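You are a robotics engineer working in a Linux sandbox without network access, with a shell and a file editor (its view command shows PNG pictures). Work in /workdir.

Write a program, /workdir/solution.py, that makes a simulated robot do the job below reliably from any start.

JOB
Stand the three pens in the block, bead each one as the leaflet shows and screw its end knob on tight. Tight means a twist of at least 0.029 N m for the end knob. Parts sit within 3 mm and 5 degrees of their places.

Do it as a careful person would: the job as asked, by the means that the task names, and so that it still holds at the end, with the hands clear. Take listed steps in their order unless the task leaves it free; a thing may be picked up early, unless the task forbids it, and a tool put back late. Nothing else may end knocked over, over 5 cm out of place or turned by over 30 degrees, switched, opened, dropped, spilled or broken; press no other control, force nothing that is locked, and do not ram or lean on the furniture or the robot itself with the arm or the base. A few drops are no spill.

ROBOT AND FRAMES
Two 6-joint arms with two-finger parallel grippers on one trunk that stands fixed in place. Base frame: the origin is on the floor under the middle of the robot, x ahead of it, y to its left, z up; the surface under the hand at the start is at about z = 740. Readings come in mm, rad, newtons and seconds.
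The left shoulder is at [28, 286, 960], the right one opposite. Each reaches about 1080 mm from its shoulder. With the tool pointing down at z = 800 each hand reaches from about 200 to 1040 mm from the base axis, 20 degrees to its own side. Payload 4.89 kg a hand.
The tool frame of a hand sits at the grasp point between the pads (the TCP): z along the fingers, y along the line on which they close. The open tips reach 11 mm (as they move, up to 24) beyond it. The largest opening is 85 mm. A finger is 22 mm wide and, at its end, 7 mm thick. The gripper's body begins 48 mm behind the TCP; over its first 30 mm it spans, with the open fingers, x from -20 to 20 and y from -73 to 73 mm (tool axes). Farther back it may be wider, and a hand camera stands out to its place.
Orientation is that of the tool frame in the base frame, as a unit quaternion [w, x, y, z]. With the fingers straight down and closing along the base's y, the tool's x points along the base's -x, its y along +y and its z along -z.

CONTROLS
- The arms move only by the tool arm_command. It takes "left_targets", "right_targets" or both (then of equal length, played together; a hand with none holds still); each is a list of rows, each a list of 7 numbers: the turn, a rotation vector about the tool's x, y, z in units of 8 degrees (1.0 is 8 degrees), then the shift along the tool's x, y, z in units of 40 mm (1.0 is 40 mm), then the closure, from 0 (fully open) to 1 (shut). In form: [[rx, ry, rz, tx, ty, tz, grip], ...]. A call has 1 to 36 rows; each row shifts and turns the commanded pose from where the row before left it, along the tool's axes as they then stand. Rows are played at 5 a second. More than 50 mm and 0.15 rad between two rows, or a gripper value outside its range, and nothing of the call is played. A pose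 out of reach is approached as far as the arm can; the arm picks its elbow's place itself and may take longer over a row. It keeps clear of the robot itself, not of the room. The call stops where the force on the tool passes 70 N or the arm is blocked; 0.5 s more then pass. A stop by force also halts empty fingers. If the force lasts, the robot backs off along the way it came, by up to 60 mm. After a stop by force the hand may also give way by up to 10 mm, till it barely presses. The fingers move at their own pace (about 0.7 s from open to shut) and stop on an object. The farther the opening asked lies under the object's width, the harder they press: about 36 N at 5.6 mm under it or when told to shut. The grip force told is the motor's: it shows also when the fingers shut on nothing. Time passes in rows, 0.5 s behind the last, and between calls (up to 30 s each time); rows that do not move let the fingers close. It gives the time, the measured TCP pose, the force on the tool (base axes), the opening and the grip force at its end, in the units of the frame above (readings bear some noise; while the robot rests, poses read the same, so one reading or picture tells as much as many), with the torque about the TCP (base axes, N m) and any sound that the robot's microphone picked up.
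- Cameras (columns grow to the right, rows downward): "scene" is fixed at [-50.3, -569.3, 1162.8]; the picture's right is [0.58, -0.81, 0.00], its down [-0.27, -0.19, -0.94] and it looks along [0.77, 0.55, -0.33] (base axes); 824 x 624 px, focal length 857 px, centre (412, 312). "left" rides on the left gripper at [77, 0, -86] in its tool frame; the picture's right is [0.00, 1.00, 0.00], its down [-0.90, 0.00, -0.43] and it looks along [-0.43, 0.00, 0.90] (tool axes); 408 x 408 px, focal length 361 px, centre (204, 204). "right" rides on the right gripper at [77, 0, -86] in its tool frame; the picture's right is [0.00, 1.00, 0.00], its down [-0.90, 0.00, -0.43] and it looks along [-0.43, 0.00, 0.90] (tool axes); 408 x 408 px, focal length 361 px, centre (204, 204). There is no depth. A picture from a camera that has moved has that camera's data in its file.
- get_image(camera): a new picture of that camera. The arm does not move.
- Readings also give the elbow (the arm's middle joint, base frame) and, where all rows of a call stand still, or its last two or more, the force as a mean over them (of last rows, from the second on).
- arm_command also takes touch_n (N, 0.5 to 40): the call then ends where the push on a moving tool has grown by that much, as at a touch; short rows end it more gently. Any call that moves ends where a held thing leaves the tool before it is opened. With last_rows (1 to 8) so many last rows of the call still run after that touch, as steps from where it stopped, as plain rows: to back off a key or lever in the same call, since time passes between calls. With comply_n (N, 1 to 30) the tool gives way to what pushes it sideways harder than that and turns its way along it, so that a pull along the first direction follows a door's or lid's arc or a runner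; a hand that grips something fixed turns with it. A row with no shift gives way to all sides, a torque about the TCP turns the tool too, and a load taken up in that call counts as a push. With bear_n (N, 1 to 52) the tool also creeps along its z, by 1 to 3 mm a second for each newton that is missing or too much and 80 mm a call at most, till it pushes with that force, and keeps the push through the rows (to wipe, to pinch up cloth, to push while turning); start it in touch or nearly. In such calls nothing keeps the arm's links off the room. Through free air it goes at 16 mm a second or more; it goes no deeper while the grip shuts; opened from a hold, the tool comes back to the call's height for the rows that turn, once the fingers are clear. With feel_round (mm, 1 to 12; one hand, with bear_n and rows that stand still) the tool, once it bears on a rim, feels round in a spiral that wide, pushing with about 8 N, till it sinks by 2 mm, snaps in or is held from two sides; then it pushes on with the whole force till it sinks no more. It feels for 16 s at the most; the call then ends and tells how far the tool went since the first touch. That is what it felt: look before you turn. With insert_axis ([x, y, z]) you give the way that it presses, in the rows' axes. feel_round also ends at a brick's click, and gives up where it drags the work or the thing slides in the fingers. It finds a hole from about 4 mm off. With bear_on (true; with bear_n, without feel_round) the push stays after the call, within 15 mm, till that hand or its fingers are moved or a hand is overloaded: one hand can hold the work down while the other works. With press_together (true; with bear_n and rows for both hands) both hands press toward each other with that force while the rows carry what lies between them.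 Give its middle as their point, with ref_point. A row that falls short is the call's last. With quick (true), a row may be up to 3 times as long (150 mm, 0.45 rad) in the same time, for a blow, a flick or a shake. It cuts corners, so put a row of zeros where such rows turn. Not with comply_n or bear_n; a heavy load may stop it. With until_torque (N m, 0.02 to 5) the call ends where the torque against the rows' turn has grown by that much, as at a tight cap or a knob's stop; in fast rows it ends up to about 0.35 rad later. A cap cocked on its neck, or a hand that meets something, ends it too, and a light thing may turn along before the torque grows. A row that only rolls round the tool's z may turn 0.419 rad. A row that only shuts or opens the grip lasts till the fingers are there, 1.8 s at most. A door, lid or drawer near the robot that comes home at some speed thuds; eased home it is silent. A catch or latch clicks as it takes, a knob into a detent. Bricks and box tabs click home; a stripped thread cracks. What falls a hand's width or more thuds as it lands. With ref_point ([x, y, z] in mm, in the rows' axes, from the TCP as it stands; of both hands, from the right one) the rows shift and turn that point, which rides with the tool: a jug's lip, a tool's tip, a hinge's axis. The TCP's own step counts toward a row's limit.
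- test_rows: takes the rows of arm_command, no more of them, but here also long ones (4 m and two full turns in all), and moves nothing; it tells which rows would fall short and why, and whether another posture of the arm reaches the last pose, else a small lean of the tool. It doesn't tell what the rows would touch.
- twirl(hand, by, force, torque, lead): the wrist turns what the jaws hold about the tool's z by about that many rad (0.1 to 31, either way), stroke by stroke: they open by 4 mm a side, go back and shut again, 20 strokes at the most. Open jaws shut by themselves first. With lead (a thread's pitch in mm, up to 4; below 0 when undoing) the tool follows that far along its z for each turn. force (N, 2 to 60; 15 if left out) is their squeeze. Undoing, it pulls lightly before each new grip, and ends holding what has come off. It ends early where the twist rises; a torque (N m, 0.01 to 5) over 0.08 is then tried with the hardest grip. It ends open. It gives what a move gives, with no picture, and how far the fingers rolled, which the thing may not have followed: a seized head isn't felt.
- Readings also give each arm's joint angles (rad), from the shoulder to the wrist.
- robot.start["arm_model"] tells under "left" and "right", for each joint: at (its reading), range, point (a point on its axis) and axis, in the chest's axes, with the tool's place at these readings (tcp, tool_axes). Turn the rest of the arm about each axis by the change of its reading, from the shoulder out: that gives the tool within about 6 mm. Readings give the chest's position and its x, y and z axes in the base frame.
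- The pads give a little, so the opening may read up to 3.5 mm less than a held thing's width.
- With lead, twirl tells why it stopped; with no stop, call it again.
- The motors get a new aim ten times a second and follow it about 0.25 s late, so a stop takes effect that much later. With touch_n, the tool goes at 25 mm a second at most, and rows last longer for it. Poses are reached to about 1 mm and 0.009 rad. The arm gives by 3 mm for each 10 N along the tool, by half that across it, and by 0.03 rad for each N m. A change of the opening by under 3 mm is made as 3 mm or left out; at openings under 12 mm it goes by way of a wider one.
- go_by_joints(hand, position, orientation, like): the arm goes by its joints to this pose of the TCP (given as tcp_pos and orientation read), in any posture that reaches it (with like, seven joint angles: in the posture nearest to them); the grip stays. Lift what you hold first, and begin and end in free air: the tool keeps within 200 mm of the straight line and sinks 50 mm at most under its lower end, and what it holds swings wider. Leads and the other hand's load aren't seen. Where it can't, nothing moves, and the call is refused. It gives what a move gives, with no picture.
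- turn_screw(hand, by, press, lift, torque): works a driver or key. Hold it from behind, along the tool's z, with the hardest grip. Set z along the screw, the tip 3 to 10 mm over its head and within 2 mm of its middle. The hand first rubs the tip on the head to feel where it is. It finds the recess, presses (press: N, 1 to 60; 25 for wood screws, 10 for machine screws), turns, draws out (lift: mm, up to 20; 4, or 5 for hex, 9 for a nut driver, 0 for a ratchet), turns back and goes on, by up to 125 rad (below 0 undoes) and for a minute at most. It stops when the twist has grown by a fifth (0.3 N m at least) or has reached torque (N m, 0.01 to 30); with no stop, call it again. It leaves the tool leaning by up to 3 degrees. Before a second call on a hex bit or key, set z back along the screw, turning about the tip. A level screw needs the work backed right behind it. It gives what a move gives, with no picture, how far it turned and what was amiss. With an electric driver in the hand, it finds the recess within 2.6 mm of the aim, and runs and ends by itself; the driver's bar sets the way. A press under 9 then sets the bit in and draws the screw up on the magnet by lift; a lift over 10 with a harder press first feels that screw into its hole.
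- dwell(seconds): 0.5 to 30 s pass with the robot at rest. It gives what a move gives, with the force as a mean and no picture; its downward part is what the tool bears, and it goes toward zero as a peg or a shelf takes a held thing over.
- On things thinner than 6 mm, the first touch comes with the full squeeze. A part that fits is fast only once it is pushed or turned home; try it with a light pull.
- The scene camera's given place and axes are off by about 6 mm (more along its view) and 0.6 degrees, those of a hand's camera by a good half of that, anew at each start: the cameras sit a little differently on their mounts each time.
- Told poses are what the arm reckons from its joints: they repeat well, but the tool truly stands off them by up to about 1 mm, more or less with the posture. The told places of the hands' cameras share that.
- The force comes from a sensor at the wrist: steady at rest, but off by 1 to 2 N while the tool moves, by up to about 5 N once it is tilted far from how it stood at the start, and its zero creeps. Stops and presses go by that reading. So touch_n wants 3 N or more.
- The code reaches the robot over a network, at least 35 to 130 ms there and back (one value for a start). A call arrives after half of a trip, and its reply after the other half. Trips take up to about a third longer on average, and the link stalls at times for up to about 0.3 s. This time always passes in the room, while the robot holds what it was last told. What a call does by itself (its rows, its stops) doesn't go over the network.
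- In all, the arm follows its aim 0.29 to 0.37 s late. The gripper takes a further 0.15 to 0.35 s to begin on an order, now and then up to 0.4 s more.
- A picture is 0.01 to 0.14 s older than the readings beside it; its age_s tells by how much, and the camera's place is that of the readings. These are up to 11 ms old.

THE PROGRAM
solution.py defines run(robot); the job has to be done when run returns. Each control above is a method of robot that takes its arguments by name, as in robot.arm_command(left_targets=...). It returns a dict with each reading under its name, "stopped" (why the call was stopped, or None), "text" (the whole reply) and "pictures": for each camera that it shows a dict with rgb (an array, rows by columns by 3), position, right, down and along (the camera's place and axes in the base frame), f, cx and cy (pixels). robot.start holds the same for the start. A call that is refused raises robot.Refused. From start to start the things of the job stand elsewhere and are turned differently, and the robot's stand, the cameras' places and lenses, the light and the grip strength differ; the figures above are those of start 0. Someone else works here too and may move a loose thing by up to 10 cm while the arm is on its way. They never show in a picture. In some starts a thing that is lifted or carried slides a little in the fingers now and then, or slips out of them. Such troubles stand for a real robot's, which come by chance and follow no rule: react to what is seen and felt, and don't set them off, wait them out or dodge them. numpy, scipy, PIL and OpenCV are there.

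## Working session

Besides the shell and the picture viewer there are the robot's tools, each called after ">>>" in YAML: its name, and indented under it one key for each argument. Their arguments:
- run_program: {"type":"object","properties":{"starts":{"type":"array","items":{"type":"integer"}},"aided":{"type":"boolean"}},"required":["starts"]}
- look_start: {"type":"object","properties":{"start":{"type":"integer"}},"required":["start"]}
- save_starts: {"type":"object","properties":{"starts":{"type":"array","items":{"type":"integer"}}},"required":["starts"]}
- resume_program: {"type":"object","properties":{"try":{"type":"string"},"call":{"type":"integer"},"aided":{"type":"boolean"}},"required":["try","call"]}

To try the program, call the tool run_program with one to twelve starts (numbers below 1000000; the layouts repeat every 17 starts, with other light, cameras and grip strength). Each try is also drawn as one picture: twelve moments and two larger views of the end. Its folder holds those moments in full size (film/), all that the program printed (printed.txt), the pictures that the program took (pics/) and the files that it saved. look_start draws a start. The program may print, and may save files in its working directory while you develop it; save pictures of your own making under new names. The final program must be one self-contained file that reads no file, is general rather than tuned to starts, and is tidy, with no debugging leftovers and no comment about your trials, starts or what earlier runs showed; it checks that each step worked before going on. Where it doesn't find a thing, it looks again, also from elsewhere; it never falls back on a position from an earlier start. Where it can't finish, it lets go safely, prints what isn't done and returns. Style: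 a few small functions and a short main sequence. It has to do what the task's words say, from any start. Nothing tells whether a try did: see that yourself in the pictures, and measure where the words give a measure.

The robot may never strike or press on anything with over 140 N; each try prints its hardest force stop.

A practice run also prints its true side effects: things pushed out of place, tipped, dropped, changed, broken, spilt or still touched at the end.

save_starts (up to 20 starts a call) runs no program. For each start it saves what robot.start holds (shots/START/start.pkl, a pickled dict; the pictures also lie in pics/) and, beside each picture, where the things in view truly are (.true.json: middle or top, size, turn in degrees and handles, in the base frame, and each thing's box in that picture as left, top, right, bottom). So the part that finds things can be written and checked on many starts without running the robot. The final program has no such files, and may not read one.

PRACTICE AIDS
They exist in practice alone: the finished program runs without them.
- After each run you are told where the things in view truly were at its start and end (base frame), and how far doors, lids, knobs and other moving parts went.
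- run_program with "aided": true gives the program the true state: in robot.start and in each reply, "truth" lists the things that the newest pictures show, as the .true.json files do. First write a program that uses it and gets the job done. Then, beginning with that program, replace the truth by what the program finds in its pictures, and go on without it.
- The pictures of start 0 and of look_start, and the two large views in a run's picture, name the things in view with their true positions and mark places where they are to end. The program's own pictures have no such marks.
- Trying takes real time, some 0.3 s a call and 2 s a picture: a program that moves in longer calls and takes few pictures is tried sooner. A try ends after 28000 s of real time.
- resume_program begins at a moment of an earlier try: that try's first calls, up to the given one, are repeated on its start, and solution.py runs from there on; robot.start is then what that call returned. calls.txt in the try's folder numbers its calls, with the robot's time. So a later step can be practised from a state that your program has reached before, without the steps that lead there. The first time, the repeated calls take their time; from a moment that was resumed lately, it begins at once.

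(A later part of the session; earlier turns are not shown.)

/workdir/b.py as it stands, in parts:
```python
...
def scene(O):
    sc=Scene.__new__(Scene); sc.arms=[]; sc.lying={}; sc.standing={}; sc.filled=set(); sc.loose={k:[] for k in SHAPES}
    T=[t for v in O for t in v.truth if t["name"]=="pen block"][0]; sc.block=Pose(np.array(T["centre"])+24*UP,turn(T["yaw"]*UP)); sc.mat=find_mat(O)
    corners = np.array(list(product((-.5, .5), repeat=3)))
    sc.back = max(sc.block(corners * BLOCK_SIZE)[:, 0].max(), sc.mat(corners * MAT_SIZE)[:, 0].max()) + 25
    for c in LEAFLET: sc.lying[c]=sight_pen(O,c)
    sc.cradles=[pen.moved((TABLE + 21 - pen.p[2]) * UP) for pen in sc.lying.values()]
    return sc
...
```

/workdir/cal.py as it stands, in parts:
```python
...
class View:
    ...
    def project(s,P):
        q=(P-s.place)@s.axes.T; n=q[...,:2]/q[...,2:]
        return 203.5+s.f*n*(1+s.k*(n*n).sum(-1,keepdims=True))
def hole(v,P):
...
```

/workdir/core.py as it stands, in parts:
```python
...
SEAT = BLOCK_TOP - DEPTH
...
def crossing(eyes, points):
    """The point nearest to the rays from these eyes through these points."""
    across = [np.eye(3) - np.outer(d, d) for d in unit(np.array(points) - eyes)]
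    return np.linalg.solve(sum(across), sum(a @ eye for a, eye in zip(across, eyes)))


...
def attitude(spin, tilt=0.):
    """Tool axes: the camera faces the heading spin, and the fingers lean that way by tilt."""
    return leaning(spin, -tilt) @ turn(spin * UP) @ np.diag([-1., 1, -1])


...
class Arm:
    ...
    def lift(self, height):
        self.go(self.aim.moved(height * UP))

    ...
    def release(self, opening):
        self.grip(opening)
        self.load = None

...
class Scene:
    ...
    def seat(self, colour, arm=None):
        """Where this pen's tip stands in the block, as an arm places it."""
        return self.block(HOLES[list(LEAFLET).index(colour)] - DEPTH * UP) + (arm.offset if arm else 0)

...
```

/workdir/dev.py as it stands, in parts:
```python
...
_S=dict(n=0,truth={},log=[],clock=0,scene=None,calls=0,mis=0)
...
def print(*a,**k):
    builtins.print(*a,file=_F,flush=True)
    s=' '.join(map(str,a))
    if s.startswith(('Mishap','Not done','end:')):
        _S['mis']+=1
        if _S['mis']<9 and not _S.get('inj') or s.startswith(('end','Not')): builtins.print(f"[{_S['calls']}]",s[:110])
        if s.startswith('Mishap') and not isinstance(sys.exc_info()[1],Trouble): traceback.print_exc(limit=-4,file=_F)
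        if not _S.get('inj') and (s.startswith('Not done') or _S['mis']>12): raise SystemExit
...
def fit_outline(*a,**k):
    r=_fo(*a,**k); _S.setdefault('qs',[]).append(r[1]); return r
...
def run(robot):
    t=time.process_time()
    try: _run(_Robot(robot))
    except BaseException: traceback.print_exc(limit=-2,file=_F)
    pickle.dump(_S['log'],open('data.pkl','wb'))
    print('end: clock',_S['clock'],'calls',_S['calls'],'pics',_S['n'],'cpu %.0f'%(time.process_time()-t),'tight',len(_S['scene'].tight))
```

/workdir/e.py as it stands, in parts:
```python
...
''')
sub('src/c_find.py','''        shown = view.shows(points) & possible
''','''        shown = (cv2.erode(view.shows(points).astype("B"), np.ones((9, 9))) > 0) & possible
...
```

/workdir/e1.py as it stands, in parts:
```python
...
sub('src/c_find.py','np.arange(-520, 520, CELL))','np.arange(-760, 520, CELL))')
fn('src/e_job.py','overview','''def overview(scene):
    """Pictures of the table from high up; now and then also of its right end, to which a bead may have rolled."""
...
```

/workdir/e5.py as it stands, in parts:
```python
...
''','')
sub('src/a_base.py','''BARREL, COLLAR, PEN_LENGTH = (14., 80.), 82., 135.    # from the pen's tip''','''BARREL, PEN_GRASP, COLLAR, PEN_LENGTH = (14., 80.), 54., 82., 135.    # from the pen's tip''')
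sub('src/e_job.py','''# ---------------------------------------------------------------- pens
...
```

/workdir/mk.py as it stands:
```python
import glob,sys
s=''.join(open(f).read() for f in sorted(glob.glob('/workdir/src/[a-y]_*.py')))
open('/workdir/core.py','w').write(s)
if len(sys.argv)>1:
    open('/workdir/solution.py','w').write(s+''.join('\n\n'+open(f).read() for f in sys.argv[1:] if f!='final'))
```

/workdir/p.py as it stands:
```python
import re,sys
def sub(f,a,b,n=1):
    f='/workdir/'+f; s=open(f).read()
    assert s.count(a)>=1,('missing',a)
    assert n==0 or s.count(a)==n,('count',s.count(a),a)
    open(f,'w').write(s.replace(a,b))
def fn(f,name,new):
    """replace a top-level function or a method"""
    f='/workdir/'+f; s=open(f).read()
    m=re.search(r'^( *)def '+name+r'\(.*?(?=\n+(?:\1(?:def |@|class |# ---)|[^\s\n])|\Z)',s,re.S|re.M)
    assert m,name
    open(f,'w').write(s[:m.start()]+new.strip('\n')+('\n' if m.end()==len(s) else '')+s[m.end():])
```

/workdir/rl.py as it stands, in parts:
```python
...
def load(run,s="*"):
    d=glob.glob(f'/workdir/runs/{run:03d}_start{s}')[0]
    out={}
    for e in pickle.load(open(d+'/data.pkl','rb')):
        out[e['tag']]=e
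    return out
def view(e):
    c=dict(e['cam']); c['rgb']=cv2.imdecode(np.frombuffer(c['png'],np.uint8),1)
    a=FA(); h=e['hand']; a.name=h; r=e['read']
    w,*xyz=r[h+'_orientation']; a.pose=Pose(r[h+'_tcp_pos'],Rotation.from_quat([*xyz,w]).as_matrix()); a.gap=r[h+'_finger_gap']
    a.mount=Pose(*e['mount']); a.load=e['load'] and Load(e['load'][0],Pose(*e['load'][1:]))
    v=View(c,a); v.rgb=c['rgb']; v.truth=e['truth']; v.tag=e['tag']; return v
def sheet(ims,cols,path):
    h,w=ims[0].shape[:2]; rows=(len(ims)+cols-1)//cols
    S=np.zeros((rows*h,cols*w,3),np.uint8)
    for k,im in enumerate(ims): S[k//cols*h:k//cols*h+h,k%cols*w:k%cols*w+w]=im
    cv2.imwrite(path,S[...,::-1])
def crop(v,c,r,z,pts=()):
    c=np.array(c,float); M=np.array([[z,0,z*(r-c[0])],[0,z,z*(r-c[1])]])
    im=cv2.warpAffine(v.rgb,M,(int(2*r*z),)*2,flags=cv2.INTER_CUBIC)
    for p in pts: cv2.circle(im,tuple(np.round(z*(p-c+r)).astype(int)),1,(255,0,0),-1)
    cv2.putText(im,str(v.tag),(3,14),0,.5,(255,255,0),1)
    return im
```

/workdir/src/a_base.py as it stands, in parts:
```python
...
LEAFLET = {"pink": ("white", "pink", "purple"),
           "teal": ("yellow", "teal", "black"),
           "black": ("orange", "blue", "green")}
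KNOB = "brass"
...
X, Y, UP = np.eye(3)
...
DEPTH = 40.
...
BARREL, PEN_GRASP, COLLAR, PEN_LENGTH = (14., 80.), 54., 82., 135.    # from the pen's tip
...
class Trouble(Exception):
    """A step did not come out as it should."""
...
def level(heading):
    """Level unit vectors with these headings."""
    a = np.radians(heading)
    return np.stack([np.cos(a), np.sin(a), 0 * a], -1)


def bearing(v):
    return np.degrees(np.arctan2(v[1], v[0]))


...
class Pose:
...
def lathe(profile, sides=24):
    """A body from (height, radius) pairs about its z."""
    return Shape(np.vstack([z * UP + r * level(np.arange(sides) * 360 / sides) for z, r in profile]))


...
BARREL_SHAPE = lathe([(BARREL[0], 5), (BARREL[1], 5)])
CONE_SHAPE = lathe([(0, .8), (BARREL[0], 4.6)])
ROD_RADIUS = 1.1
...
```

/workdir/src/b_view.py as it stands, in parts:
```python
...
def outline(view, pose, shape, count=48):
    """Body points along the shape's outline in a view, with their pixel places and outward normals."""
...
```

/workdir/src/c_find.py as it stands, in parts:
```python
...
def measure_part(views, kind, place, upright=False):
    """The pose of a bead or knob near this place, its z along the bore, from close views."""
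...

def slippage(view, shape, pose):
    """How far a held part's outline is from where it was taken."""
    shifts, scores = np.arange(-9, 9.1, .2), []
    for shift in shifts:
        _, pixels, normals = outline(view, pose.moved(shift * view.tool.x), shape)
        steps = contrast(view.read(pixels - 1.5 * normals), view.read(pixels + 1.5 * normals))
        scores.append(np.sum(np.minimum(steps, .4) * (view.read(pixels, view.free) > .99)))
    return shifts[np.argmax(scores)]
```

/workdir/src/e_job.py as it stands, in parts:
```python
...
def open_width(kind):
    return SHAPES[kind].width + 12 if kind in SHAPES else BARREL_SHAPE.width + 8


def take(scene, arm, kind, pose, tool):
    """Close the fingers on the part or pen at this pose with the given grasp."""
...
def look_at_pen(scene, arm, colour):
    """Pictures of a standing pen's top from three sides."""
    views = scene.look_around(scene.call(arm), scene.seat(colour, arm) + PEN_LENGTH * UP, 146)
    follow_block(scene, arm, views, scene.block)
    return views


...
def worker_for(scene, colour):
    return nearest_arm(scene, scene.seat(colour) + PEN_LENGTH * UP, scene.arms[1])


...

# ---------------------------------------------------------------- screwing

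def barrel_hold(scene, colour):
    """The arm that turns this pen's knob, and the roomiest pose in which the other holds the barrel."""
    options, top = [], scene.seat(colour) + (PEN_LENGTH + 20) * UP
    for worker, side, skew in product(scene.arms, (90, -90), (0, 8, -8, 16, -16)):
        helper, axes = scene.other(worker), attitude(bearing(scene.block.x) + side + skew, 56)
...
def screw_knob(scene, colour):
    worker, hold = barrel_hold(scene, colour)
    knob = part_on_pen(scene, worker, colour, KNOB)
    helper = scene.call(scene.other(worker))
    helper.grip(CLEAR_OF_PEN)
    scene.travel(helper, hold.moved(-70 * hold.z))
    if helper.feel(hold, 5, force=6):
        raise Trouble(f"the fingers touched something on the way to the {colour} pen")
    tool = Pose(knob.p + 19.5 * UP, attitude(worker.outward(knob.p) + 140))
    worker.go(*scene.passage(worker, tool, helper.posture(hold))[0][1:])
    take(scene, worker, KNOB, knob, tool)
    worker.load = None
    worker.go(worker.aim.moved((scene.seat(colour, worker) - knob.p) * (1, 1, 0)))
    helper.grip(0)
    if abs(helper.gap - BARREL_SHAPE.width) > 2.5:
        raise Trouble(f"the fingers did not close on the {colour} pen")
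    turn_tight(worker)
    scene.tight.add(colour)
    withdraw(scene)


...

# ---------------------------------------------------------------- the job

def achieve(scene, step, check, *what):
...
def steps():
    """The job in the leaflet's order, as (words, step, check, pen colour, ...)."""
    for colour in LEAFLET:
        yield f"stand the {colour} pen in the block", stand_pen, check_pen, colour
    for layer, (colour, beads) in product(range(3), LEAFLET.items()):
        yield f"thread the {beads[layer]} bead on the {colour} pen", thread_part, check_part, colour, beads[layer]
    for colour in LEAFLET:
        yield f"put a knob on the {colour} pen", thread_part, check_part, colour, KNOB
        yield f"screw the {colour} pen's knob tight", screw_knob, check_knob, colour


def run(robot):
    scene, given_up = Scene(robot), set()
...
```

```bash
cd /workdir && diff -rq src src_031; cat > e4.py <<'E'
from p import *
sub('src/a_base.py','''CONE_SHAPE =''','''FOOT_SHAPE = lathe([(DEPTH, 5), (DEPTH + 16, 5)])    # the barrel just above the block
CONE_SHAPE =''')
sub('src/c_find.py','''def slippage(''','''def measure_lean(views, colour, seat):
    """The pose of a finished pen's knob, and how far it stands to the side of the barrel's foot."""
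    knob = measure_part(views, KNOB, seat + PEN_LENGTH * UP, upright=True)
    foot, quality = fit_outline(views, Pose(seat), [(FOOT_SHAPE, colour)], (1.5, 1.5, .5, 0, 0, 0), (5, 4, 3, 2, 2))
    return knob, (knob.p - (foot.p if quality > .25 else seat)) * (1, 1, 0)


def slippage(''')
sub('src/e_job.py','''# ---------------------------------------------------------------- the job
''','''def pen_lean(scene, arm, colour):
    return measure_lean(look_at_pen(scene, arm, colour), colour, scene.seat(colour, arm))


def right_pen(scene, colour):
    """Ease a pen that leans in its hole upright, by closing the fingers on its knob right over the hole."""
    arm = worker_for(scene, colour)
    knob, lean = pen_lean(scene, arm, colour)
    if np.linalg.norm(lean) > 1:
        outward = arm.outward(knob.p)
        axes = attitude(outward + (bearing(lean) - outward) % 180 - 90)
        take(scene, arm, KNOB, knob, Pose(knob.p - lean + KNOB_GRASP * UP, axes))
        arm.release(open_width(KNOB))
        arm.lift(30)


def check_upright(scene, colour):
    if np.linalg.norm(pen_lean(scene, worker_for(scene, colour), colour)[1]) > 1.7:
        raise Trouble(f"the {colour} pen leans")


# ---------------------------------------------------------------- the job
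''')
sub('src/e_job.py','knob.p + 19.5 * UP','knob.p + KNOB_GRASP * UP')
sub('src/e_job.py','''# ---------------------------------------------------------------- screwing

''','''# ---------------------------------------------------------------- screwing

KNOB_GRASP = 19.5                                # the TCP's height over the middle of a knob that sits on its pen


''')
sub('src/e_job.py','''screw_knob, check_knob, colour
''','''screw_knob, check_knob, colour
    for colour in LEAFLET:
        yield f"set the {colour} pen upright", right_pen, check_upright, colour
''')
E
python e4.py && cat > dev2.py <<'E'
# ---- lean logging
def _leans():
    T=_S['truth'].get('last') or []
    b=[t for t in T if t['name']=='pen block']
    if not b: return 'no block'
    b=b[0]; a=b.get('turn',b.get('turn_deg',b.get('turned'))); c=np.array(b['centre'],float)
    if a is None: return str(b)
    out=[]
    for t in T:
        if t['name']=='end knob' and t['centre'][2]>870:
            d=min((np.array(t['centre'])-c-k*62*level(a) for k in(-1,0,1)),key=lambda d:np.hypot(*d[:2]))
            out.append(f"{np.round(d[:2],1).tolist()}T{t['tilt']}")
    return f"block {c[:2].tolist()} {a} "+' '.join(out)
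_ml=measure_lean
def measure_lean(views,colour,seat):
    k,l=_ml(views,colour,seat)
    print(f"  [{_S['calls']} pic{_S['n']}] LEAN {colour} {np.round(l[:2],1).tolist()} |{np.linalg.norm(l):.1f}| foot-seat {np.round((k.p-l-seat)[:2],1).tolist()} q{_S['qs'][-1]:.2f} TRUE {_leans()}")
    return k,l
_rp=right_pen
def right_pen(scene,colour):
    if colour=='pink' and not _S.get('saved'):
        _S['saved']=1; rs=[a.robot for a in scene.arms]
        st=dict(calls=_S['calls'],block=(scene.block.p,scene.block.axes),mat=(scene.mat.p,scene.mat.axes),back=scene.back,arms=[(a.mount.p,a.mount.axes,a.offset,a.opening) for a in scene.arms])
        pickle.dump(st,open('scene.pkl','wb')); print('SAVED at call',_S['calls'])
    return _rp(scene,colour)
_ck=check_knob
def check_knob(scene,colour):
    _ck(scene,colour); print('  AFTER SCREW',colour,_leans())
E
sed -i "s/pickle.dump(_S\['log'\],open('data.pkl','wb'))/pickle.dump(_S['log'][-70:],open('data.pkl','wb'))/" dev.py
python mk.py dev.py dev2.py && python -c "import solution"; rm -f log.txt; head -c 600 shots/0/pics/*scene*.true.json
```

```text
{"time_s": 0.0, "things": [{"name": "pen block", "centre": [653.0, -18.0, 763.0], "size": [190.0, 71.0, 47.0], "yaw": 166.0, "tilt": 0, "foot_top_z": [740.0, 787.0], "box": [283, 346, 454, 447]}, {"name": "beadable pen", "centre": [674.0, 267.0, 761.0], "size": [10.0, 10.0, 135.0], "yaw": -95.0, "tilt": 90, "foot_top_z": [755.0, 767.0], "box": [169, 327, 252, 355]}, {"name": "small bead", "centre": [631.0, -261.0, 755.0], "size": [16.0, 16.0, 14.0], "yaw": -70.0, "tilt": 0, "foot_top_z": [748.0, 762.0], "box": [548, 460, 565, 477]}, {"name": "large bead", "centre": [495.0, -174.0, 757.0], "siz
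```

```bash
cd /workdir && sed -i "s/b.get('turn',b.get('turn_deg',b.get('turned')))/b['yaw']/" dev2.py && python mk.py dev.py dev2.py && grep -c yaw solution.py
```

```text
1
```

>>> run_program:
  starts: [104,105,106,108,111,112]
  aided: true

```text
start 104: the program ran to its end; ended at 2003 s after 867 calls; force stops 0; side effects: none; picture: runs/032_start104/film.png
truly, at the start (base frame, mm): pen block middle [553.0, 67.0, 763.0], turned 40.0 degrees; beadable pen middle [548.0, 294.0, 761.0], turned -62.0 degrees; small bead middle [617.0, -279.0, 755.0], turned 86.0 degrees; large bead middle [512.0, -119.0, 757.0], turned 164.0 degrees; hexagon bead middle [558.0, -275.0, 755.0], turned 86.0 degrees; beadable pen middle [573.0, 248.0, 761.0], turned -62.0 degrees; hexagon bead middle [590.0, -173.0, 755.0], turned 130.0 degrees; large bead middle [561.0, -216.0, 757.0], turned 86.0 degrees; small bead middle [501.0, -212.0, 755.0], turned 86.0 degrees; beadable pen middle [523.0, 340.0, 761.0], turned -62.0 degrees; large bead middle [522.0, -279.0, 757.0], turned -30.0 degrees; small bead middle [396.0, -98.0, 747.0], turned -73.0 degrees; hexagon bead middle [476.0, -264.0, 755.0], turned 40.0 degrees; end knob middle [445.0, -148.0, 755.0], turned 86.0 degrees; end knob middle [442.0, -208.0, 755.0], turned 86.0 degrees; end knob middle [438.0, -268.0, 755.0], turned 86.0 degrees
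truly, at the end (base frame, mm): pen block middle [554.0, 67.0, 763.0], turned 40.0 degrees; beadable pen middle [506.0, 28.0, 814.0], turned -131.0 degrees; small bead middle [507.0, 27.0, 836.0], turned 161.0 degrees; large bead middle [506.0, 27.0, 852.0], turned -140.0 degrees; hexagon bead middle [506.0, 27.0, 868.0], turned 173.0 degrees; beadable pen middle [554.0, 66.0, 814.0], turned -128.0 degrees; hexagon bead middle [553.0, 67.0, 836.0], turned 169.0 degrees; large bead middle [553.0, 66.0, 852.0], turned 145.0 degrees; small bead middle [554.0, 65.0, 868.0], turned 156.0 degrees; beadable pen middle [601.0, 106.0, 814.0], turned -145.0 degrees; large bead middle [601.0, 106.0, 838.0], turned 118.0 degrees; small bead middle [601.0, 105.0, 854.0], turned -56.0 degrees; hexagon bead middle [601.0, 105.0, 868.0], turned 51.0 degrees; end knob middle [601.0, 105.0, 882.0], turned 131.0 degrees; end knob middle [553.0, 65.0, 882.0], turned 126.0 degrees; end knob middle [506.0, 27.0, 882.0], turned 147.0 degrees
[756] Mishap: the pink pen leans
[851] Mishap: the black pen leans
[867] end: clock 2003.2 calls 867 pics 234 cpu 45 tight 3

start 105: the program ran to its end; ended at 2629 s after 1154 calls; force stops 0; side effects: none; picture: runs/032_start105/film.png
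truly, at the start (base frame, mm): pen block middle [833.0, 110.0, 763.0], turned 96.0 degrees; beadable pen middle [769.0, 314.0, 761.0], turned -110.0 degrees; small bead middle [761.0, -233.0, 755.0], turned 174.0 degrees; large bead middle [578.0, -65.0, 757.0], turned -22.0 degrees; hexagon bead middle [726.0, -227.0, 755.0], turned 89.0 degrees; beadable pen middle [751.0, 264.0, 761.0], turned -110.0 degrees; hexagon bead middle [726.0, -37.0, 749.0], turned 173.0 degrees; large bead middle [725.0, -152.0, 757.0], turned 29.0 degrees; small bead middle [667.0, -166.0, 755.0], turned 89.0 degrees; beadable pen middle [787.0, 363.0, 761.0], turned -110.0 degrees; large bead middle [646.0, -221.0, 757.0], turned 168.0 degrees; small bead middle [647.0, -106.0, 755.0], turned -47.0 degrees; hexagon bead middle [680.0, -55.0, 755.0], turned -91.0 degrees; end knob middle [613.0, -76.0, 755.0], turned -32.0 degrees; end knob middle [607.0, -165.0, 755.0], turned 89.0 degrees; end knob middle [606.0, -225.0, 755.0], turned 89.0 degrees
truly, at the end (base frame, mm): pen block middle [833.0, 110.0, 763.0], turned 96.0 degrees; beadable pen middle [839.0, 48.0, 814.0], turned -113.0 degrees; small bead middle [838.0, 48.0, 836.0], turned 75.0 degrees; large bead middle [839.0, 48.0, 852.0], turned 75.0 degrees; hexagon bead middle [839.0, 48.0, 868.0], turned 64.0 degrees; beadable pen middle [832.0, 109.0, 814.0], turned -113.0 degrees; hexagon bead middle [832.0, 109.0, 836.0], turned -39.0 degrees; large bead middle [832.0, 109.0, 852.0], turned -26.0 degrees; small bead middle [832.0, 109.0, 868.0], turned 151.0 degrees; beadable pen middle [826.0, 172.0, 814.0], turned -118.0 degrees; large bead middle [825.0, 172.0, 838.0], turned -110.0 degrees; small bead middle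 [825.0, 172.0, 854.0], turned -69.0 degrees; hexagon bead middle [825.0, 172.0, 868.0], turned -51.0 degrees; end knob middle [839.0, 48.0, 882.0], turned 6.0 degrees; end knob middle [825.0, 172.0, 882.0], turned 153.0 degrees; end knob middle [832.0, 108.0, 882.0], turned 131.0 degrees
[345] Mishap: the teal part does not go onto the teal pen
[469] Mishap: the blue part does not go onto the black pen
[665] Mishap: the left arm stopped in row 9 (left hand): the held thing left the tool; the commanded pose is now the
[715] Mishap: the left arm stopped in row 16 (left hand): the held thing left the tool; the commanded pose is now th
[1154] end: clock 2629.3 calls 1154 pics 309 cpu 69 tight 3

start 106: the program ran to its end; ended at 2048 s after 836 calls; force stops 0; side effects: none; picture: runs/032_start106/film.png
truly, at the start (base frame, mm): pen block middle [669.0, 79.0, 763.0], turned -82.0 degrees; beadable pen middle [699.0, 290.0, 761.0], turned -92.0 degrees; small bead middle [524.0, -188.0, 755.0], turned -166.0 degrees; large bead middle [589.0, 3.0, 750.0], turned 42.0 degrees; hexagon bead middle [680.0, -228.0, 755.0], turned 90.0 degrees; beadable pen middle [697.0, 237.0, 761.0], turned -92.0 degrees; hexagon bead middle [718.0, -38.0, 749.0], turned -177.0 degrees; large bead middle [679.0, -168.0, 757.0], turned 90.0 degrees; small bead middle [619.0, -168.0, 755.0], turned 90.0 degrees; beadable pen middle [701.0, 342.0, 761.0], turned -92.0 degrees; large bead middle [620.0, -228.0, 757.0], turned 90.0 degrees; small bead middle [707.0, -92.0, 755.0], turned -176.0 degrees; hexagon bead middle [658.0, -134.0, 755.0], turned 7.0 degrees; end knob middle [559.0, -108.0, 755.0], turned 90.0 degrees; end knob middle [559.0, -168.0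, 755.0], turned 90.0 degrees; end knob middle [560.0, -228.0, 755.0], turned 90.0 degrees
truly, at the end (base frame, mm): pen block middle [668.0, 78.0, 763.0], turned -82.0 degrees; beadable pen middle [659.0, 140.0, 814.0], turned -113.0 degrees; small bead middle [659.0, 140.0, 836.0], turned -145.0 degrees; large bead middle [659.0, 140.0, 852.0], turned 131.0 degrees; hexagon bead middle [659.0, 140.0, 868.0], turned 174.0 degrees; beadable pen middle [668.0, 78.0, 814.0], turned -80.0 degrees; hexagon bead middle [668.0, 79.0, 836.0], turned -10.0 degrees; large bead middle [669.0, 79.0, 852.0], turned 153.0 degrees; small bead middle [668.0, 79.0, 868.0], turned 158.0 degrees; beadable pen middle [677.0, 17.0, 814.0], turned -86.0 degrees; large bead middle [677.0, 17.0, 838.0], turned 145.0 degrees; small bead middle [677.0, 17.0, 854.0], turned -121.0 degrees; hexagon bead middle [677.0, 16.0, 868.0], turned 44.0 degrees; end knob middle [677.0, 17.0, 882.0], turned 122.0 degrees; end knob middle [668.0, 78.0, 882.0], turned 104.0 degrees; end knob middle [659.0, 140.0, 882.0], turned 147.0 degrees
[836] end: clock 2048.2 calls 836 pics 218 cpu 50 tight 3

start 108: the program ran to its end; ended at 2078 s after 887 calls; force stops 0; side effects: none; picture: runs/032_start108/film.png
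truly, at the start (base frame, mm): pen block middle [623.0, 9.0, 763.0], turned -58.0 degrees; beadable pen middle [593.0, 222.0, 761.0], turned -98.0 degrees; small bead middle [673.0, -321.0, 755.0], turned -88.0 degrees; large bead middle [536.0, -210.0, 757.0], turned -12.0 degrees; hexagon bead middle [608.0, -330.0, 755.0], turned 90.0 degrees; beadable pen middle [585.0, 170.0, 761.0], turned -98.0 degrees; hexagon bead middle [463.0, -142.0, 749.0], turned -175.0 degrees; large bead middle [608.0, -270.0, 757.0], turned 90.0 degrees; small bead middle [548.0, -270.0, 755.0], turned 90.0 degrees; beadable pen middle [600.0, 274.0, 761.0], turned -98.0 degrees; large bead middle [548.0, -330.0, 757.0], turned 90.0 degrees; small bead middle [448.0, -209.0, 754.0], turned 180.0 degrees; hexagon bead middle [604.0, -118.0, 747.0], turned -67.0 degrees; end knob middle [487.0, -211.0, 755.0], turned 90.0 degrees; end knob middle [488.0, -271.0, 755.0], turned 90.0 degrees; end knob middle [488.0, -331.0, 755.0], turned 90.0 degrees
truly, at the end (base frame, mm): pen block middle [623.0, 8.0, 763.0], turned -58.0 degrees; beadable pen middle [590.0, 60.0, 814.0], turned -115.0 degrees; small bead middle [590.0, 59.0, 836.0], turned -37.0 degrees; large bead middle [590.0, 59.0, 852.0], turned 58.0 degrees; hexagon bead middle [590.0, 59.0, 868.0], turned 170.0 degrees; beadable pen middle [624.0, 9.0, 814.0], turned -67.0 degrees; hexagon bead middle [624.0, 9.0, 836.0], turned 166.0 degrees; large bead middle [624.0, 9.0, 852.0], turned 148.0 degrees; small bead middle [624.0, 9.0, 868.0], turned 159.0 degrees; beadable pen middle [656.0, -44.0, 814.0], turned -68.0 degrees; large bead middle [656.0, -44.0, 838.0], turned 154.0 degrees; small bead middle [656.0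, -44.0, 854.0], turned -154.0 degrees; hexagon bead middle [656.0, -43.0, 868.0], turned -77.0 degrees; end knob middle [624.0, 9.0, 882.0], turned 118.0 degrees; end knob middle [590.0, 59.0, 882.0], turned 141.0 degrees; end knob middle [656.0, -44.0, 882.0], turned 152.0 degrees
[578] Mishap: the fingers did not close on the brass
[887] end: clock 2077.6 calls 887 pics 237 cpu 53 tight 3

start 111: the program ran to its end; ended at 2183 s after 979 calls; force stops 0; side effects: none; picture: runs/032_start111/film.png
truly, at the start (base frame, mm): pen block middle [664.0, -29.0, 763.0], turned 180.0 degrees; beadable pen middle [676.0, 184.0, 761.0], turned -68.0 degrees; small bead middle [686.0, -378.0, 755.0], turned 85.0 degrees; large bead middle [498.0, -197.0, 757.0], turned -171.0 degrees; hexagon bead middle [615.0, -376.0, 755.0], turned 144.0 degrees; beadable pen middle [696.0, 135.0, 761.0], turned -68.0 degrees; hexagon bead middle [699.0, -220.0, 755.0], turned -106.0 degrees; large bead middle [632.0, -313.0, 757.0], turned 85.0 degrees; small bead middle [478.0, -328.0, 755.0], turned -60.0 degrees; beadable pen middle [656.0, 232.0, 761.0], turned -68.0 degrees; large bead middle [543.0, -351.0, 757.0], turned -149.0 degrees; small bead middle [551.0, -232.0, 755.0], turned -24.0 degrees; hexagon bead middle [692.0, -319.0, 755.0], turned 85.0 degrees; end knob middle [518.0, -243.0, 755.0], turned 85.0 degrees; end knob middle [512.0, -303.0, 755.0], turned 85.0 degrees; end knob middle [507.0, -362.0, 755.0], turned 85.0 degrees
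truly, at the end (base frame, mm): pen block middle [664.0, -29.0, 763.0], turned 180.0 degrees; beadable pen middle [726.0, -31.0, 814.0], turned -117.0 degrees; small bead middle [727.0, -31.0, 836.0], turned 158.0 degrees; large bead middle [726.0, -31.0, 852.0], turned 139.0 degrees; hexagon bead middle [726.0, -31.0, 868.0], turned -141.0 degrees; beadable pen middle [664.0, -29.0, 814.0], turned -112.0 degrees; hexagon bead middle [664.0, -28.0, 836.0], turned -78.0 degrees; large bead middle [664.0, -28.0, 852.0], turned 149.0 degrees; small bead middle [664.0, -29.0, 868.0], turned 25.0 degrees; beadable pen middle [602.0, -30.0, 814.0], turned -131.0 degrees; large bead middle [602.0, -30.0, 838.0], turned -52.0 degrees; small bead middle [602.0, -30.0, 854.0], turned 92.0 degrees; hexagon bead middle [602.0, -30.0, 868.0], turned 162.0 degrees; end knob middle [726.0, -31.0, 882.0], turned 144.0 degrees; end knob middle [664.0, -29.0, 882.0], turned 114.0 degrees; end knob middle [602.0, -30.0, 882.0], turned 142.0 degrees
[271] Mishap: the pink part does not go onto the pink pen
[915] Mishap: the black pen leans
[979] end: clock 2182.7 calls 979 pics 261 cpu 52 tight 3

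start 112: the program ran to its end; ended at 2578 s after 1137 calls; force stops 0; side effects: none; picture: runs/032_start112/film.png
truly, at the start (base frame, mm): pen block middle [608.0, -77.0, 763.0], turned 37.0 degrees; beadable pen middle [590.0, 139.0, 761.0], turned -121.0 degrees; small bead middle [586.0, -360.0, 755.0], turned 180.0 degrees; large bead middle [598.0, -150.0, 750.0], turned 7.0 degrees; hexagon bead middle [556.0, -369.0, 755.0], turned 89.0 degrees; beadable pen middle [563.0, 94.0, 761.0], turned -121.0 degrees; hexagon bead middle [469.0, -298.0, 755.0], turned -99.0 degrees; large bead middle [557.0, -309.0, 757.0], turned 89.0 degrees; small bead middle [383.0, -222.0, 747.0], turned -73.0 degrees; beadable pen middle [617.0, 183.0, 761.0], turned -121.0 degrees; large bead middle [471.0, -374.0, 757.0], turned 29.0 degrees; small bead middle [471.0, -199.0, 755.0], turned -71.0 degrees; hexagon bead middle [607.0, -271.0, 755.0], turned 66.0 degrees; end knob middle [438.0, -247.0, 755.0], turned 89.0 degrees; end knob middle [437.0, -307.0, 755.0], turned 89.0 degrees; end knob middle [436.0, -367.0, 755.0], turned 89.0 degrees
truly, at the end (base frame, mm): pen block middle [609.0, -74.0, 763.0], turned 38.0 degrees; beadable pen middle [559.0, -112.0, 814.0], turned -128.0 degrees; small bead middle [559.0, -111.0, 836.0], turned -47.0 degrees; large bead middle [559.0, -111.0, 852.0], turned -100.0 degrees; hexagon bead middle [560.0, -111.0, 868.0], turned 158.0 degrees; beadable pen middle [607.0, -74.0, 814.0], turned -138.0 degrees; hexagon bead middle [607.0, -73.0, 836.0], turned 42.0 degrees; large bead middle [606.0, -74.0, 852.0], turned 161.0 degrees; small bead middle [606.0, -73.0, 868.0], turned 86.0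 degrees; beadable pen middle [658.0, -36.0, 814.0], turned -145.0 degrees; large bead middle [658.0, -36.0, 838.0], turned 60.0 degrees; small bead middle [658.0, -36.0, 854.0], turned -18.0 degrees; hexagon bead middle [658.0, -36.0, 868.0], turned 99.0 degrees; end knob middle [559.0, -112.0, 882.0], turned 140.0 degrees; end knob middle [658.0, -36.0, 882.0], turned 152.0 degrees; end knob middle [606.0, -73.0, 882.0], turned 139.0 degrees
[770] Mishap: the teal pen leans
[828] Mishap: the teal pen leans
[907] Mishap: the black pen leans
[961] Mishap: the black pen leans
[1018] Mishap: the black pen leans
[1077] Mishap: the black pen leans
[1137] end: clock 2577.5 calls 1137 pics 342 cpu 66 tight 3
```

```bash
cd /workdir; for d in runs/032_*; do echo == $d; grep -E "LEAN|AFTER SCREW|Mishap|SAVED|leant" $d/log.txt | cut -c1-190; done
```

```text
== runs/032_start104
  AFTER SCREW pink block [553.0, 67.0] 40.0 [-0.5, -2.1]T1
  AFTER SCREW teal block [554.0, 67.0] 40.0 [-1.0, -2.0]T1 [-1.5, -2.1]T2
  AFTER SCREW black block [554.0, 67.0] 40.0 [-0.5, -1.9]T1 [-1.0, -2.0]T1 [-1.5, -2.1]T2
SAVED at call 737
  [743 pic192] LEAN pink [0.2, -2.3] |2.3| foot-seat [-0.2, -1.1] q0.44 TRUE block [554.0, 67.0] 40.0 [-0.5, -1.9]T1 [-1.0, -2.0]T1 [-1.5, -2.1]T2
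  [756 pic196] LEAN pink [0.2, -2.4] |2.4| foot-seat [-0.3, -1.0] q0.45 TRUE block [554.0, 67.0] 40.0 [-0.5, -1.9]T1 [-1.0, -2.0]T1 [-1.5, -2.1]T2
Mishap: the pink pen leans
  [766 pic199] LEAN pink [0.1, -2.5] |2.5| foot-seat [-0.3, -1.1] q0.47 TRUE block [554.0, 67.0] 40.0 [-0.5, -1.9]T1 [-1.0, -2.0]T1 [-1.5, -2.1]T2
  [799 pic213] LEAN pink [0.1, -2.5] |2.5| foot-seat [-0.2, -0.9] q0.52 TRUE block [554.0, 67.0] 40.0 [-0.5, -1.9]T1 [-1.0, -2.0]T1 [-1.5, -2.1]T2
  [812 pic217] LEAN pink [-0.2, -0.6] |0.6| foot-seat [0.4, -0.3] q0.52 TRUE block [554.0, 67.0] 40.0 [-0.5, -1.9]T1 [-1.0, -2.0]T1 [-0.5, -0.1]T1
  [818 pic220] LEAN teal [0.3, -2.0] |2.1| foot-seat [-0.1, -0.9] q0.43 TRUE block [554.0, 67.0] 40.0 [-0.5, -1.9]T1 [-1.0, -2.0]T1 [-0.5, -0.1]T1
  [831 pic224] LEAN teal [-0.1, -1.6] |1.6| foot-seat [-0.3, -0.7] q0.47 TRUE block [554.0, 67.0] 40.0 [-0.5, -1.9]T1 [-1.0, -1.0]T1 [-0.5, -0.1]T0
  [837 pic227] LEAN black [-1.0, -2.0] |2.2| foot-seat [0.8, -0.6] q0.34 TRUE block [554.0, 67.0] 40.0 [-0.5, -1.9]T1 [-1.0, -1.0]T1 [-0.5, -0.1]T0
  [851 pic231] LEAN black [-0.8, -1.7] |1.9| foot-seat [0.4, -0.6] q0.31 TRUE block [554.0, 67.0] 40.0 [-0.5, -1.9]T1 [-1.0, -2.0]T1 [-0.5, -0.1]T0
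Mishap: the black pen leans
  [862 pic234] LEAN black [-0.6, -1.5] |1.6| foot-seat [0.2, -0.8] q0.29 TRUE block [554.0, 67.0] 40.0 [-0.5, -1.9]T1 [-1.0, -2.0]T1 [-0.5, -0.1]T0
== runs/032_start105
Mishap: the teal part does not go onto the teal pen
Mishap: the blue part does not go onto the black pen
Mishap: the left arm stopped in row 9 (left hand): the held thing left the tool; the commanded pose is now the measured one
Mishap: the left arm stopped in row 16 (left hand): the held thing left the tool; the commanded pose is now the measured one
  AFTER SCREW pink block [833.0, 110.0] 96.0 [-0.5, -0.3]T0
  AFTER SCREW teal block [833.0, 110.0] 96.0 [-0.5, -0.3]T0 [-1.0, -2.0]T1
  AFTER SCREW black block [833.0, 110.0] 96.0 [-0.5, -0.3]T0 [-0.5, 0.3]T0 [0.0, -2.0]T1
SAVED at call 1106
  [1112 pic293] LEAN pink [0.2, 0.0] |0.2| foot-seat [-0.2, -0.5] q0.49 TRUE block [833.0, 110.0] 96.0 [-0.5, -0.3]T0 [-0.5, 0.3]T0 [0.0, -2.0]T1
  [1118 pic296] LEAN pink [0.4, -0.1] |0.4| foot-seat [-0.3, -0.5] q0.48 TRUE block [833.0, 110.0] 96.0 [-0.5, -0.3]T0 [-0.5, 0.3]T0 [0.0, -2.0]T1
  [1124 pic299] LEAN teal [0.9, -0.9] |1.3| foot-seat [-0.2, -0.7] q0.42 TRUE block [833.0, 110.0] 96.0 [-0.5, -0.3]T0 [-0.5, 0.3]T0 [0.0, -2.0]T1
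  [1137 pic303] LEAN teal [-0.1, -1.0] |1.0| foot-seat [-0.7, -0.6] q0.39 TRUE block [833.0, 110.0] 96.0 [-0.5, -0.3]T0 [-1.5, 0.3]T0 [-1.0, -2.0]T1
  [1143 pic306] LEAN black [-0.6, 0.4] |0.7| foot-seat [0.4, -0.4] q0.27 TRUE block [833.0, 110.0] 96.0 [-0.5, -0.3]T0 [-1.5, 0.3]T0 [-1.0, -2.0]T1
  [1149 pic309] LEAN black [-0.5, 0.1] |0.5| foot-seat [0.2, -0.0] q0.34 TRUE block [833.0, 110.0] 96.0 [-0.5, -0.3]T0 [-1.5, 0.3]T0 [-1.0, -2.0]T1
== runs/032_start106
  AFTER SCREW pink block [668.0, 79.0] -82.0 [-0.4, -0.4]T0
  AFTER SCREW teal block [668.0, 78.0] -82.0 [0.0, 1.0]T0 [-0.4, 0.6]T0
  AFTER SCREW black block [668.0, 78.0] -82.0 [0.4, 0.4]T0 [0.0, 0.0]T0 [-0.4, 0.6]T0
SAVED at call 794
  [800 pic203] LEAN pink [-0.3, 0.6] |0.7| foot-seat [-0.3, -0.1] q0.45 TRUE block [668.0, 78.0] -82.0 [0.4, 0.4]T0 [0.0, 0.0]T0 [-0.4, 0.6]T0
  [806 pic206] LEAN pink [-0.3, 0.6] |0.6| foot-seat [-0.6, -0.1] q0.49 TRUE block [668.0, 78.0] -82.0 [0.4, 0.4]T0 [0.0, 0.0]T0 [-0.4, 0.6]T0
  [812 pic209] LEAN teal [0.1, 0.3] |0.4| foot-seat [-0.6, -0.0] q0.48 TRUE block [668.0, 78.0] -82.0 [0.4, 0.4]T0 [0.0, 0.0]T0 [-0.4, 0.6]T0
  [818 pic212] LEAN teal [0.1, 0.2] |0.3| foot-seat [-0.6, 0.0] q0.55 TRUE block [668.0, 78.0] -82.0 [0.4, 0.4]T0 [0.0, 0.0]T0 [-0.4, 0.6]T0
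  [824 pic215] LEAN black [-0.9, -0.2] |0.9| foot-seat [0.0, 0.0] q0.23 TRUE block [668.0, 78.0] -82.0 [0.4, 0.4]T0 [0.0, 0.0]T0 [-0.4, 0.6]T0
  [830 pic218] LEAN black [-0.2, 0.1] |0.2| foot-seat [-0.7, -0.3] q0.28 TRUE block [668.0, 78.0] -82.0 [0.4, 0.4]T0 [0.0, 0.0]T0 [-0.4, 0.6]T0
== runs/032_start108
  AFTER SCREW pink block [623.0, 8.0] -58.0 [-2.1, 0.4]T1
Mishap: the fingers did not close on the brass
  AFTER SCREW teal block [623.0, 8.0] -58.0 [1.0, -2.0]T1 [-2.1, 1.4]T1
  AFTER SCREW black block [623.0, 8.0] -58.0 [1.0, -1.0]T1 [-2.1, 1.4]T1 [0.1, -0.4]T0
SAVED at call 824
  [830 pic219] LEAN pink [-2.0, 1.2] |2.3| foot-seat [-1.0, -0.1] q0.46 TRUE block [623.0, 8.0] -58.0 [1.0, -1.0]T1 [-2.1, 1.4]T1 [0.1, -0.4]T0
  [843 pic223] LEAN pink [0.1, -1.4] |1.4| foot-seat [-0.8, -0.6] q0.48 TRUE block [623.0, 8.0] -58.0 [1.0, -1.0]T1 [-0.1, -1.6]T1 [1.1, -1.4]T1
  [849 pic226] LEAN teal [1.0, -1.3] |1.7| foot-seat [-0.7, -0.9] q0.48 TRUE block [623.0, 8.0] -58.0 [1.0, -1.0]T1 [-0.1, -1.6]T1 [1.1, -1.4]T1
  [862 pic230] LEAN teal [0.2, 0.9] |0.9| foot-seat [-0.8, -0.3] q0.52 TRUE block [623.0, 8.0] -58.0 [0.0, 1.0]T0 [-0.1, -1.6]T1 [1.1, -1.4]T1
  [868 pic233] LEAN black [0.6, -1.5] |1.6| foot-seat [-1.0, -1.2] q0.30 TRUE block [623.0, 8.0] -58.0 [0.0, 1.0]T0 [-0.1, -1.6]T1 [1.1, -1.4]T1
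  [881 pic237] LEAN black [-0.8, 0.0] |0.8| foot-seat [-0.7, -0.4] q0.25 TRUE block [623.0, 8.0] -58.0 [1.0, 1.0]T0 [-0.1, -1.6]T1 [0.1, 0.6]T0
== runs/032_start111
Mishap: the pink part does not go onto the pink pen
  AFTER SCREW pink block [663.0, -29.0] 180.0 [1.0, -2.0]T0
  AFTER SCREW teal block [664.0, -29.0] 180.0 [1.0, -2.0]T0 [0.0, 0.0]T0
  AFTER SCREW black block [664.0, -29.0] 180.0 [-2.0, -2.0]T1 [0.0, 0.0]T0 [0.0, -1.0]T0
SAVED at call 864
  [870 pic221] LEAN pink [-1.5, -0.7] |1.7| foot-seat [-0.8, -0.1] q0.47 TRUE block [664.0, -29.0] 180.0 [-2.0, -2.0]T1 [0.0, 0.0]T0 [0.0, -1.0]T0
  [884 pic225] LEAN pink [0.4, -0.6] |0.7| foot-seat [-0.1, -0.2] q0.50 TRUE block [664.0, -29.0] 180.0 [0.0, -2.0]T0 [0.0, 0.0]T0 [-1.0, -2.0]T1
  [890 pic228] LEAN teal [-0.1, 0.7] |0.7| foot-seat [-0.4, 0.2] q0.52 TRUE block [664.0, -29.0] 180.0 [0.0, -2.0]T0 [0.0, 0.0]T0 [-1.0, -2.0]T1
  [896 pic231] LEAN teal [-0.0, 0.9] |0.9| foot-seat [-0.4, 0.0] q0.52 TRUE block [664.0, -29.0] 180.0 [0.0, -2.0]T0 [0.0, 0.0]T0 [-1.0, -2.0]T1
  [902 pic234] LEAN black [-3.4, -3.3] |4.7| foot-seat [2.7, 1.4] q0.30 TRUE block [664.0, -29.0] 180.0 [0.0, -2.0]T0 [0.0, 0.0]T0 [-1.0, -2.0]T1
  [915 pic238] LEAN black [2.4, 1.2] |2.7| foot-seat [0.0, 0.0] q0.22 TRUE block [664.0, -29.0] 180.0 [0.0, -2.0]T0 [0.0, 0.0]T0 [3.0, 1.0]T2
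Mishap: the black pen leans
  [925 pic241] LEAN black [3.3, 1.1] |3.5| foot-seat [-0.7, 0.0] q0.26 TRUE block [664.0, -29.0] 180.0 [0.0, -2.0]T0 [0.0, 0.0]T0 [3.0, 1.0]T2
  [961 pic257] LEAN black [2.8, 0.5] |2.8| foot-seat [-0.2, 0.7] q0.32 TRUE block [664.0, -29.0] 180.0 [0.0, -2.0]T0 [0.0, 0.0]T0 [3.0, 1.0]T2
  [974 pic261] LEAN black [0.3, -1.2] |1.2| foot-seat [-0.4, -0.0] q0.27 TRUE block [664.0, -29.0] 180.0 [0.0, -2.0]T0 [0.0, 0.0]T0 [0.0, -1.0]T1
== runs/032_start112
  AFTER SCREW pink block [608.0, -74.0] 38.0 [0.9, 0.2]T0
  AFTER SCREW teal block [609.0, -74.0] 38.0 [-0.1, 1.2]T0 [-4.0, 1.0]T2
  AFTER SCREW black block [609.0, -74.0] 38.0 [-1.1, 0.2]T0 [-1.9, 1.8]T1 [-4.0, 1.0]T2
SAVED at call 739
  [745 pic195] LEAN pink [0.4, 0.0] |0.4| foot-seat [0.5, 0.5] q0.61 TRUE block [609.0, -74.0] 38.0 [-1.1, 0.2]T0 [-1.9, 1.8]T1 [-4.0, 1.0]T2
  [751 pic198] LEAN pink [0.3, 0.2] |0.4| foot-seat [0.4, 0.5] q0.60 TRUE block [609.0, -74.0] 38.0 [-1.1, 0.2]T0 [-1.9, 1.8]T1 [-4.0, 1.0]T2
  [757 pic201] LEAN teal [-2.3, 0.6] |2.4| foot-seat [-0.3, 0.1] q0.46 TRUE block [609.0, -74.0] 38.0 [-1.1, 0.2]T0 [-1.9, 1.8]T1 [-4.0, 1.0]T2
  [770 pic205] LEAN teal [-1.9, 0.5] |2.0| foot-seat [-0.2, 0.3] q0.46 TRUE block [609.0, -74.0] 38.0 [-1.1, 0.2]T0 [-1.9, 1.8]T1 [-3.0, 1.0]T1
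Mishap: the teal pen leans
  [781 pic208] LEAN teal [-2.0, 0.4] |2.0| foot-seat [-0.2, 0.3] q0.53 TRUE block [609.0, -74.0] 38.0 [-1.1, 0.2]T0 [-1.9, 1.8]T1 [-3.0, 1.0]T1
  [815 pic222] LEAN teal [-1.8, 0.4] |1.8| foot-seat [-0.4, 0.3] q0.47 TRUE block [609.0, -74.0] 38.0 [-1.1, 0.2]T0 [-1.9, 1.8]T1 [-3.0, 1.0]T1
  [828 pic226] LEAN teal [-2.0, 0.4] |2.0| foot-seat [0.0, 0.4] q0.53 TRUE block [609.0, -74.0] 38.0 [-1.1, 0.2]T0 [-2.9, 1.8]T1 [-3.0, 1.0]T1
Mishap: the teal pen leans
  [837 pic229] LEAN teal [-1.9, 0.5] |1.9| foot-seat [-0.2, 0.3] q0.46 TRUE block [609.0, -74.0] 38.0 [-1.1, 0.2]T0 [-2.9, 1.8]T1 [-3.0, 1.0]T1
  [875 pic245] LEAN teal [-1.9, 0.4] |1.9| foot-seat [-0.0, 0.4] q0.51 TRUE block [609.0, -74.0] 38.0 [-1.1, 0.2]T0 [-2.9, 1.8]T1 [-3.0, 1.0]T1
  [888 pic249] LEAN teal [-1.2, -0.4] |1.2| foot-seat [0.1, 0.1] q0.48 TRUE block [609.0, -74.0] 38.0 [-1.1, 0.2]T0 [-2.9, 1.8]T1 [-2.0, -1.0]T1
  [894 pic252] LEAN black [-1.2, 1.6] |2.0| foot-seat [0.0, 0.0] q0.24 TRUE block [609.0, -74.0] 38.0 [-1.1, 0.2]T0 [-2.9, 1.8]T1 [-2.0, -1.0]T1
  [907 pic256] LEAN black [-1.1, 1.7] |2.1| foot-seat [0.0, 0.0] q0.24 TRUE block [609.0, -74.0] 38.0 [-1.1, 0.2]T0 [-1.9, 0.8]T1 [-3.0, 1.0]T1
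Mishap: the black pen leans
  [916 pic259] LEAN black [-1.1, 1.4] |1.8| foot-seat [0.0, 0.0] q0.18 TRUE block [609.0, -74.0] 38.0 [-1.1, 0.2]T0 [-1.9, 0.8]T1 [-3.0, 1.0]T1
  [948 pic273] LEAN black [-1.2, 1.7] |2.0| foot-seat [0.0, 0.0] q0.22 TRUE block [609.0, -74.0] 38.0 [-1.1, 0.2]T0 [-1.9, 0.8]T1 [-3.0, 1.0]T1
  [961 pic277] LEAN black [-1.1, 1.4] |1.8| foot-seat [0.0, 0.0] q0.24 TRUE block [609.0, -74.0] 38.0 [-1.1, 0.2]T0 [-1.9, 0.8]T1 [-3.0, 1.0]T1
Mishap: the black pen leans
  [972 pic280] LEAN black [-0.9, 1.6] |1.8| foot-seat [0.0, 0.0] q0.24 TRUE block [609.0, -74.0] 38.0 [-1.1, 0.2]T0 [-1.9, 0.8]T1 [-3.0, 1.0]T1
  [1005 pic294] LEAN black [-1.0, 1.6] |1.8| foot-seat [0.0, 0.0] q0.19 TRUE block [609.0, -74.0] 38.0 [-1.1, 0.2]T0 [-1.9, 0.8]T1 [-3.0, 1.0]T1
  [1018 pic298] LEAN black [-1.1, 1.5] |1.8| foot-seat [0.0, 0.0] q0.17 TRUE block [609.0, -74.0] 38.0 [-1.1, 0.2]T0 [-1.9, 0.8]T1 [-3.0, 1.0]T1
Mishap: the black pen leans
  [1028 pic301] LEAN black [-1.0, 1.4] |1.7| foot-seat [0.0, 0.0] q0.20 TRUE block [609.0, -74.0] 38.0 [-1.1, 0.2]T0 [-1.9, 0.8]T1 [-3.0, 1.0]T1
  [1064 pic317] LEAN black [-1.2, 1.5] |1.9| foot-seat [0.0, 0.0] q0.22 TRUE block [609.0, -74.0] 38.0 [-1.1, 0.2]T0 [-1.9, 0.8]T1 [-3.0, 1.0]T1
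  [1077 pic321] LEAN black [1.1, 2.8] |3.0| foot-seat [0.0, 0.0] q0.18 TRUE block [609.0, -74.0] 38.0 [-1.1, 0.2]T0 [0.1, 2.8]T1 [-3.0, 1.0]T1
Mishap: the black pen leans
  [1086 pic324] LEAN black [0.9, 2.8] |2.9| foot-seat [0.0, 0.0] q0.25 TRUE block [609.0, -74.0] 38.0 [-1.1, 0.2]T0 [0.1, 2.8]T1 [-3.0, 1.0]T1
  [1118 pic338] LEAN black [1.1, 2.9] |3.1| foot-seat [0.0, 0.0] q0.23 TRUE block [609.0, -74.0] 38.0 [-1.1, 0.2]T0 [0.1, 2.8]T1 [-3.0, 1.0]T1
  [1131 pic342] LEAN black [0.3, -0.3] |0.4| foot-seat [0.9, 0.3] q0.26 TRUE block [609.0, -74.0] 38.0 [-1.1, 0.2]T0 [0.1, -0.2]T0 [-3.0, 1.0]T1
```

```bash
cd /workdir && ls runs/032_start111 && cat > t29.py <<'E'
from rl import *
ims=[]
for s,ks,colour in ((111,(232,233,234),'black'),(112,(340,341,342),'black'),(104,(218,219,220),'teal')):
    L=load(32,s); V=[view(L[k]) for k in ks]
    T=V[0].truth; kn=[np.array(t['centre'],float) for t in T if t['name']=='end knob']
    aim=crossing([v.eye for v in V],[v.told(np.array([0,0,100.])) for v in V]); k=min(kn,key=lambda q:np.linalg.norm(q-aim))
    seat=np.r_[k[:2],SEAT]
    for v in V:
        im=crop(v,v.project(seat+55*UP),45,4.5,outline(v,Pose(seat),FOOT_SHAPE)[1]); ims.append(np.clip((im/255.)**.6*255,0,255).astype('B'))
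sheet(ims,3,'v/a.png')
E
python t29.py
```

```text
calls.txt
data.pkl
film
film.png
log.txt
pics
printed.txt
scene.pkl
solution.py
```

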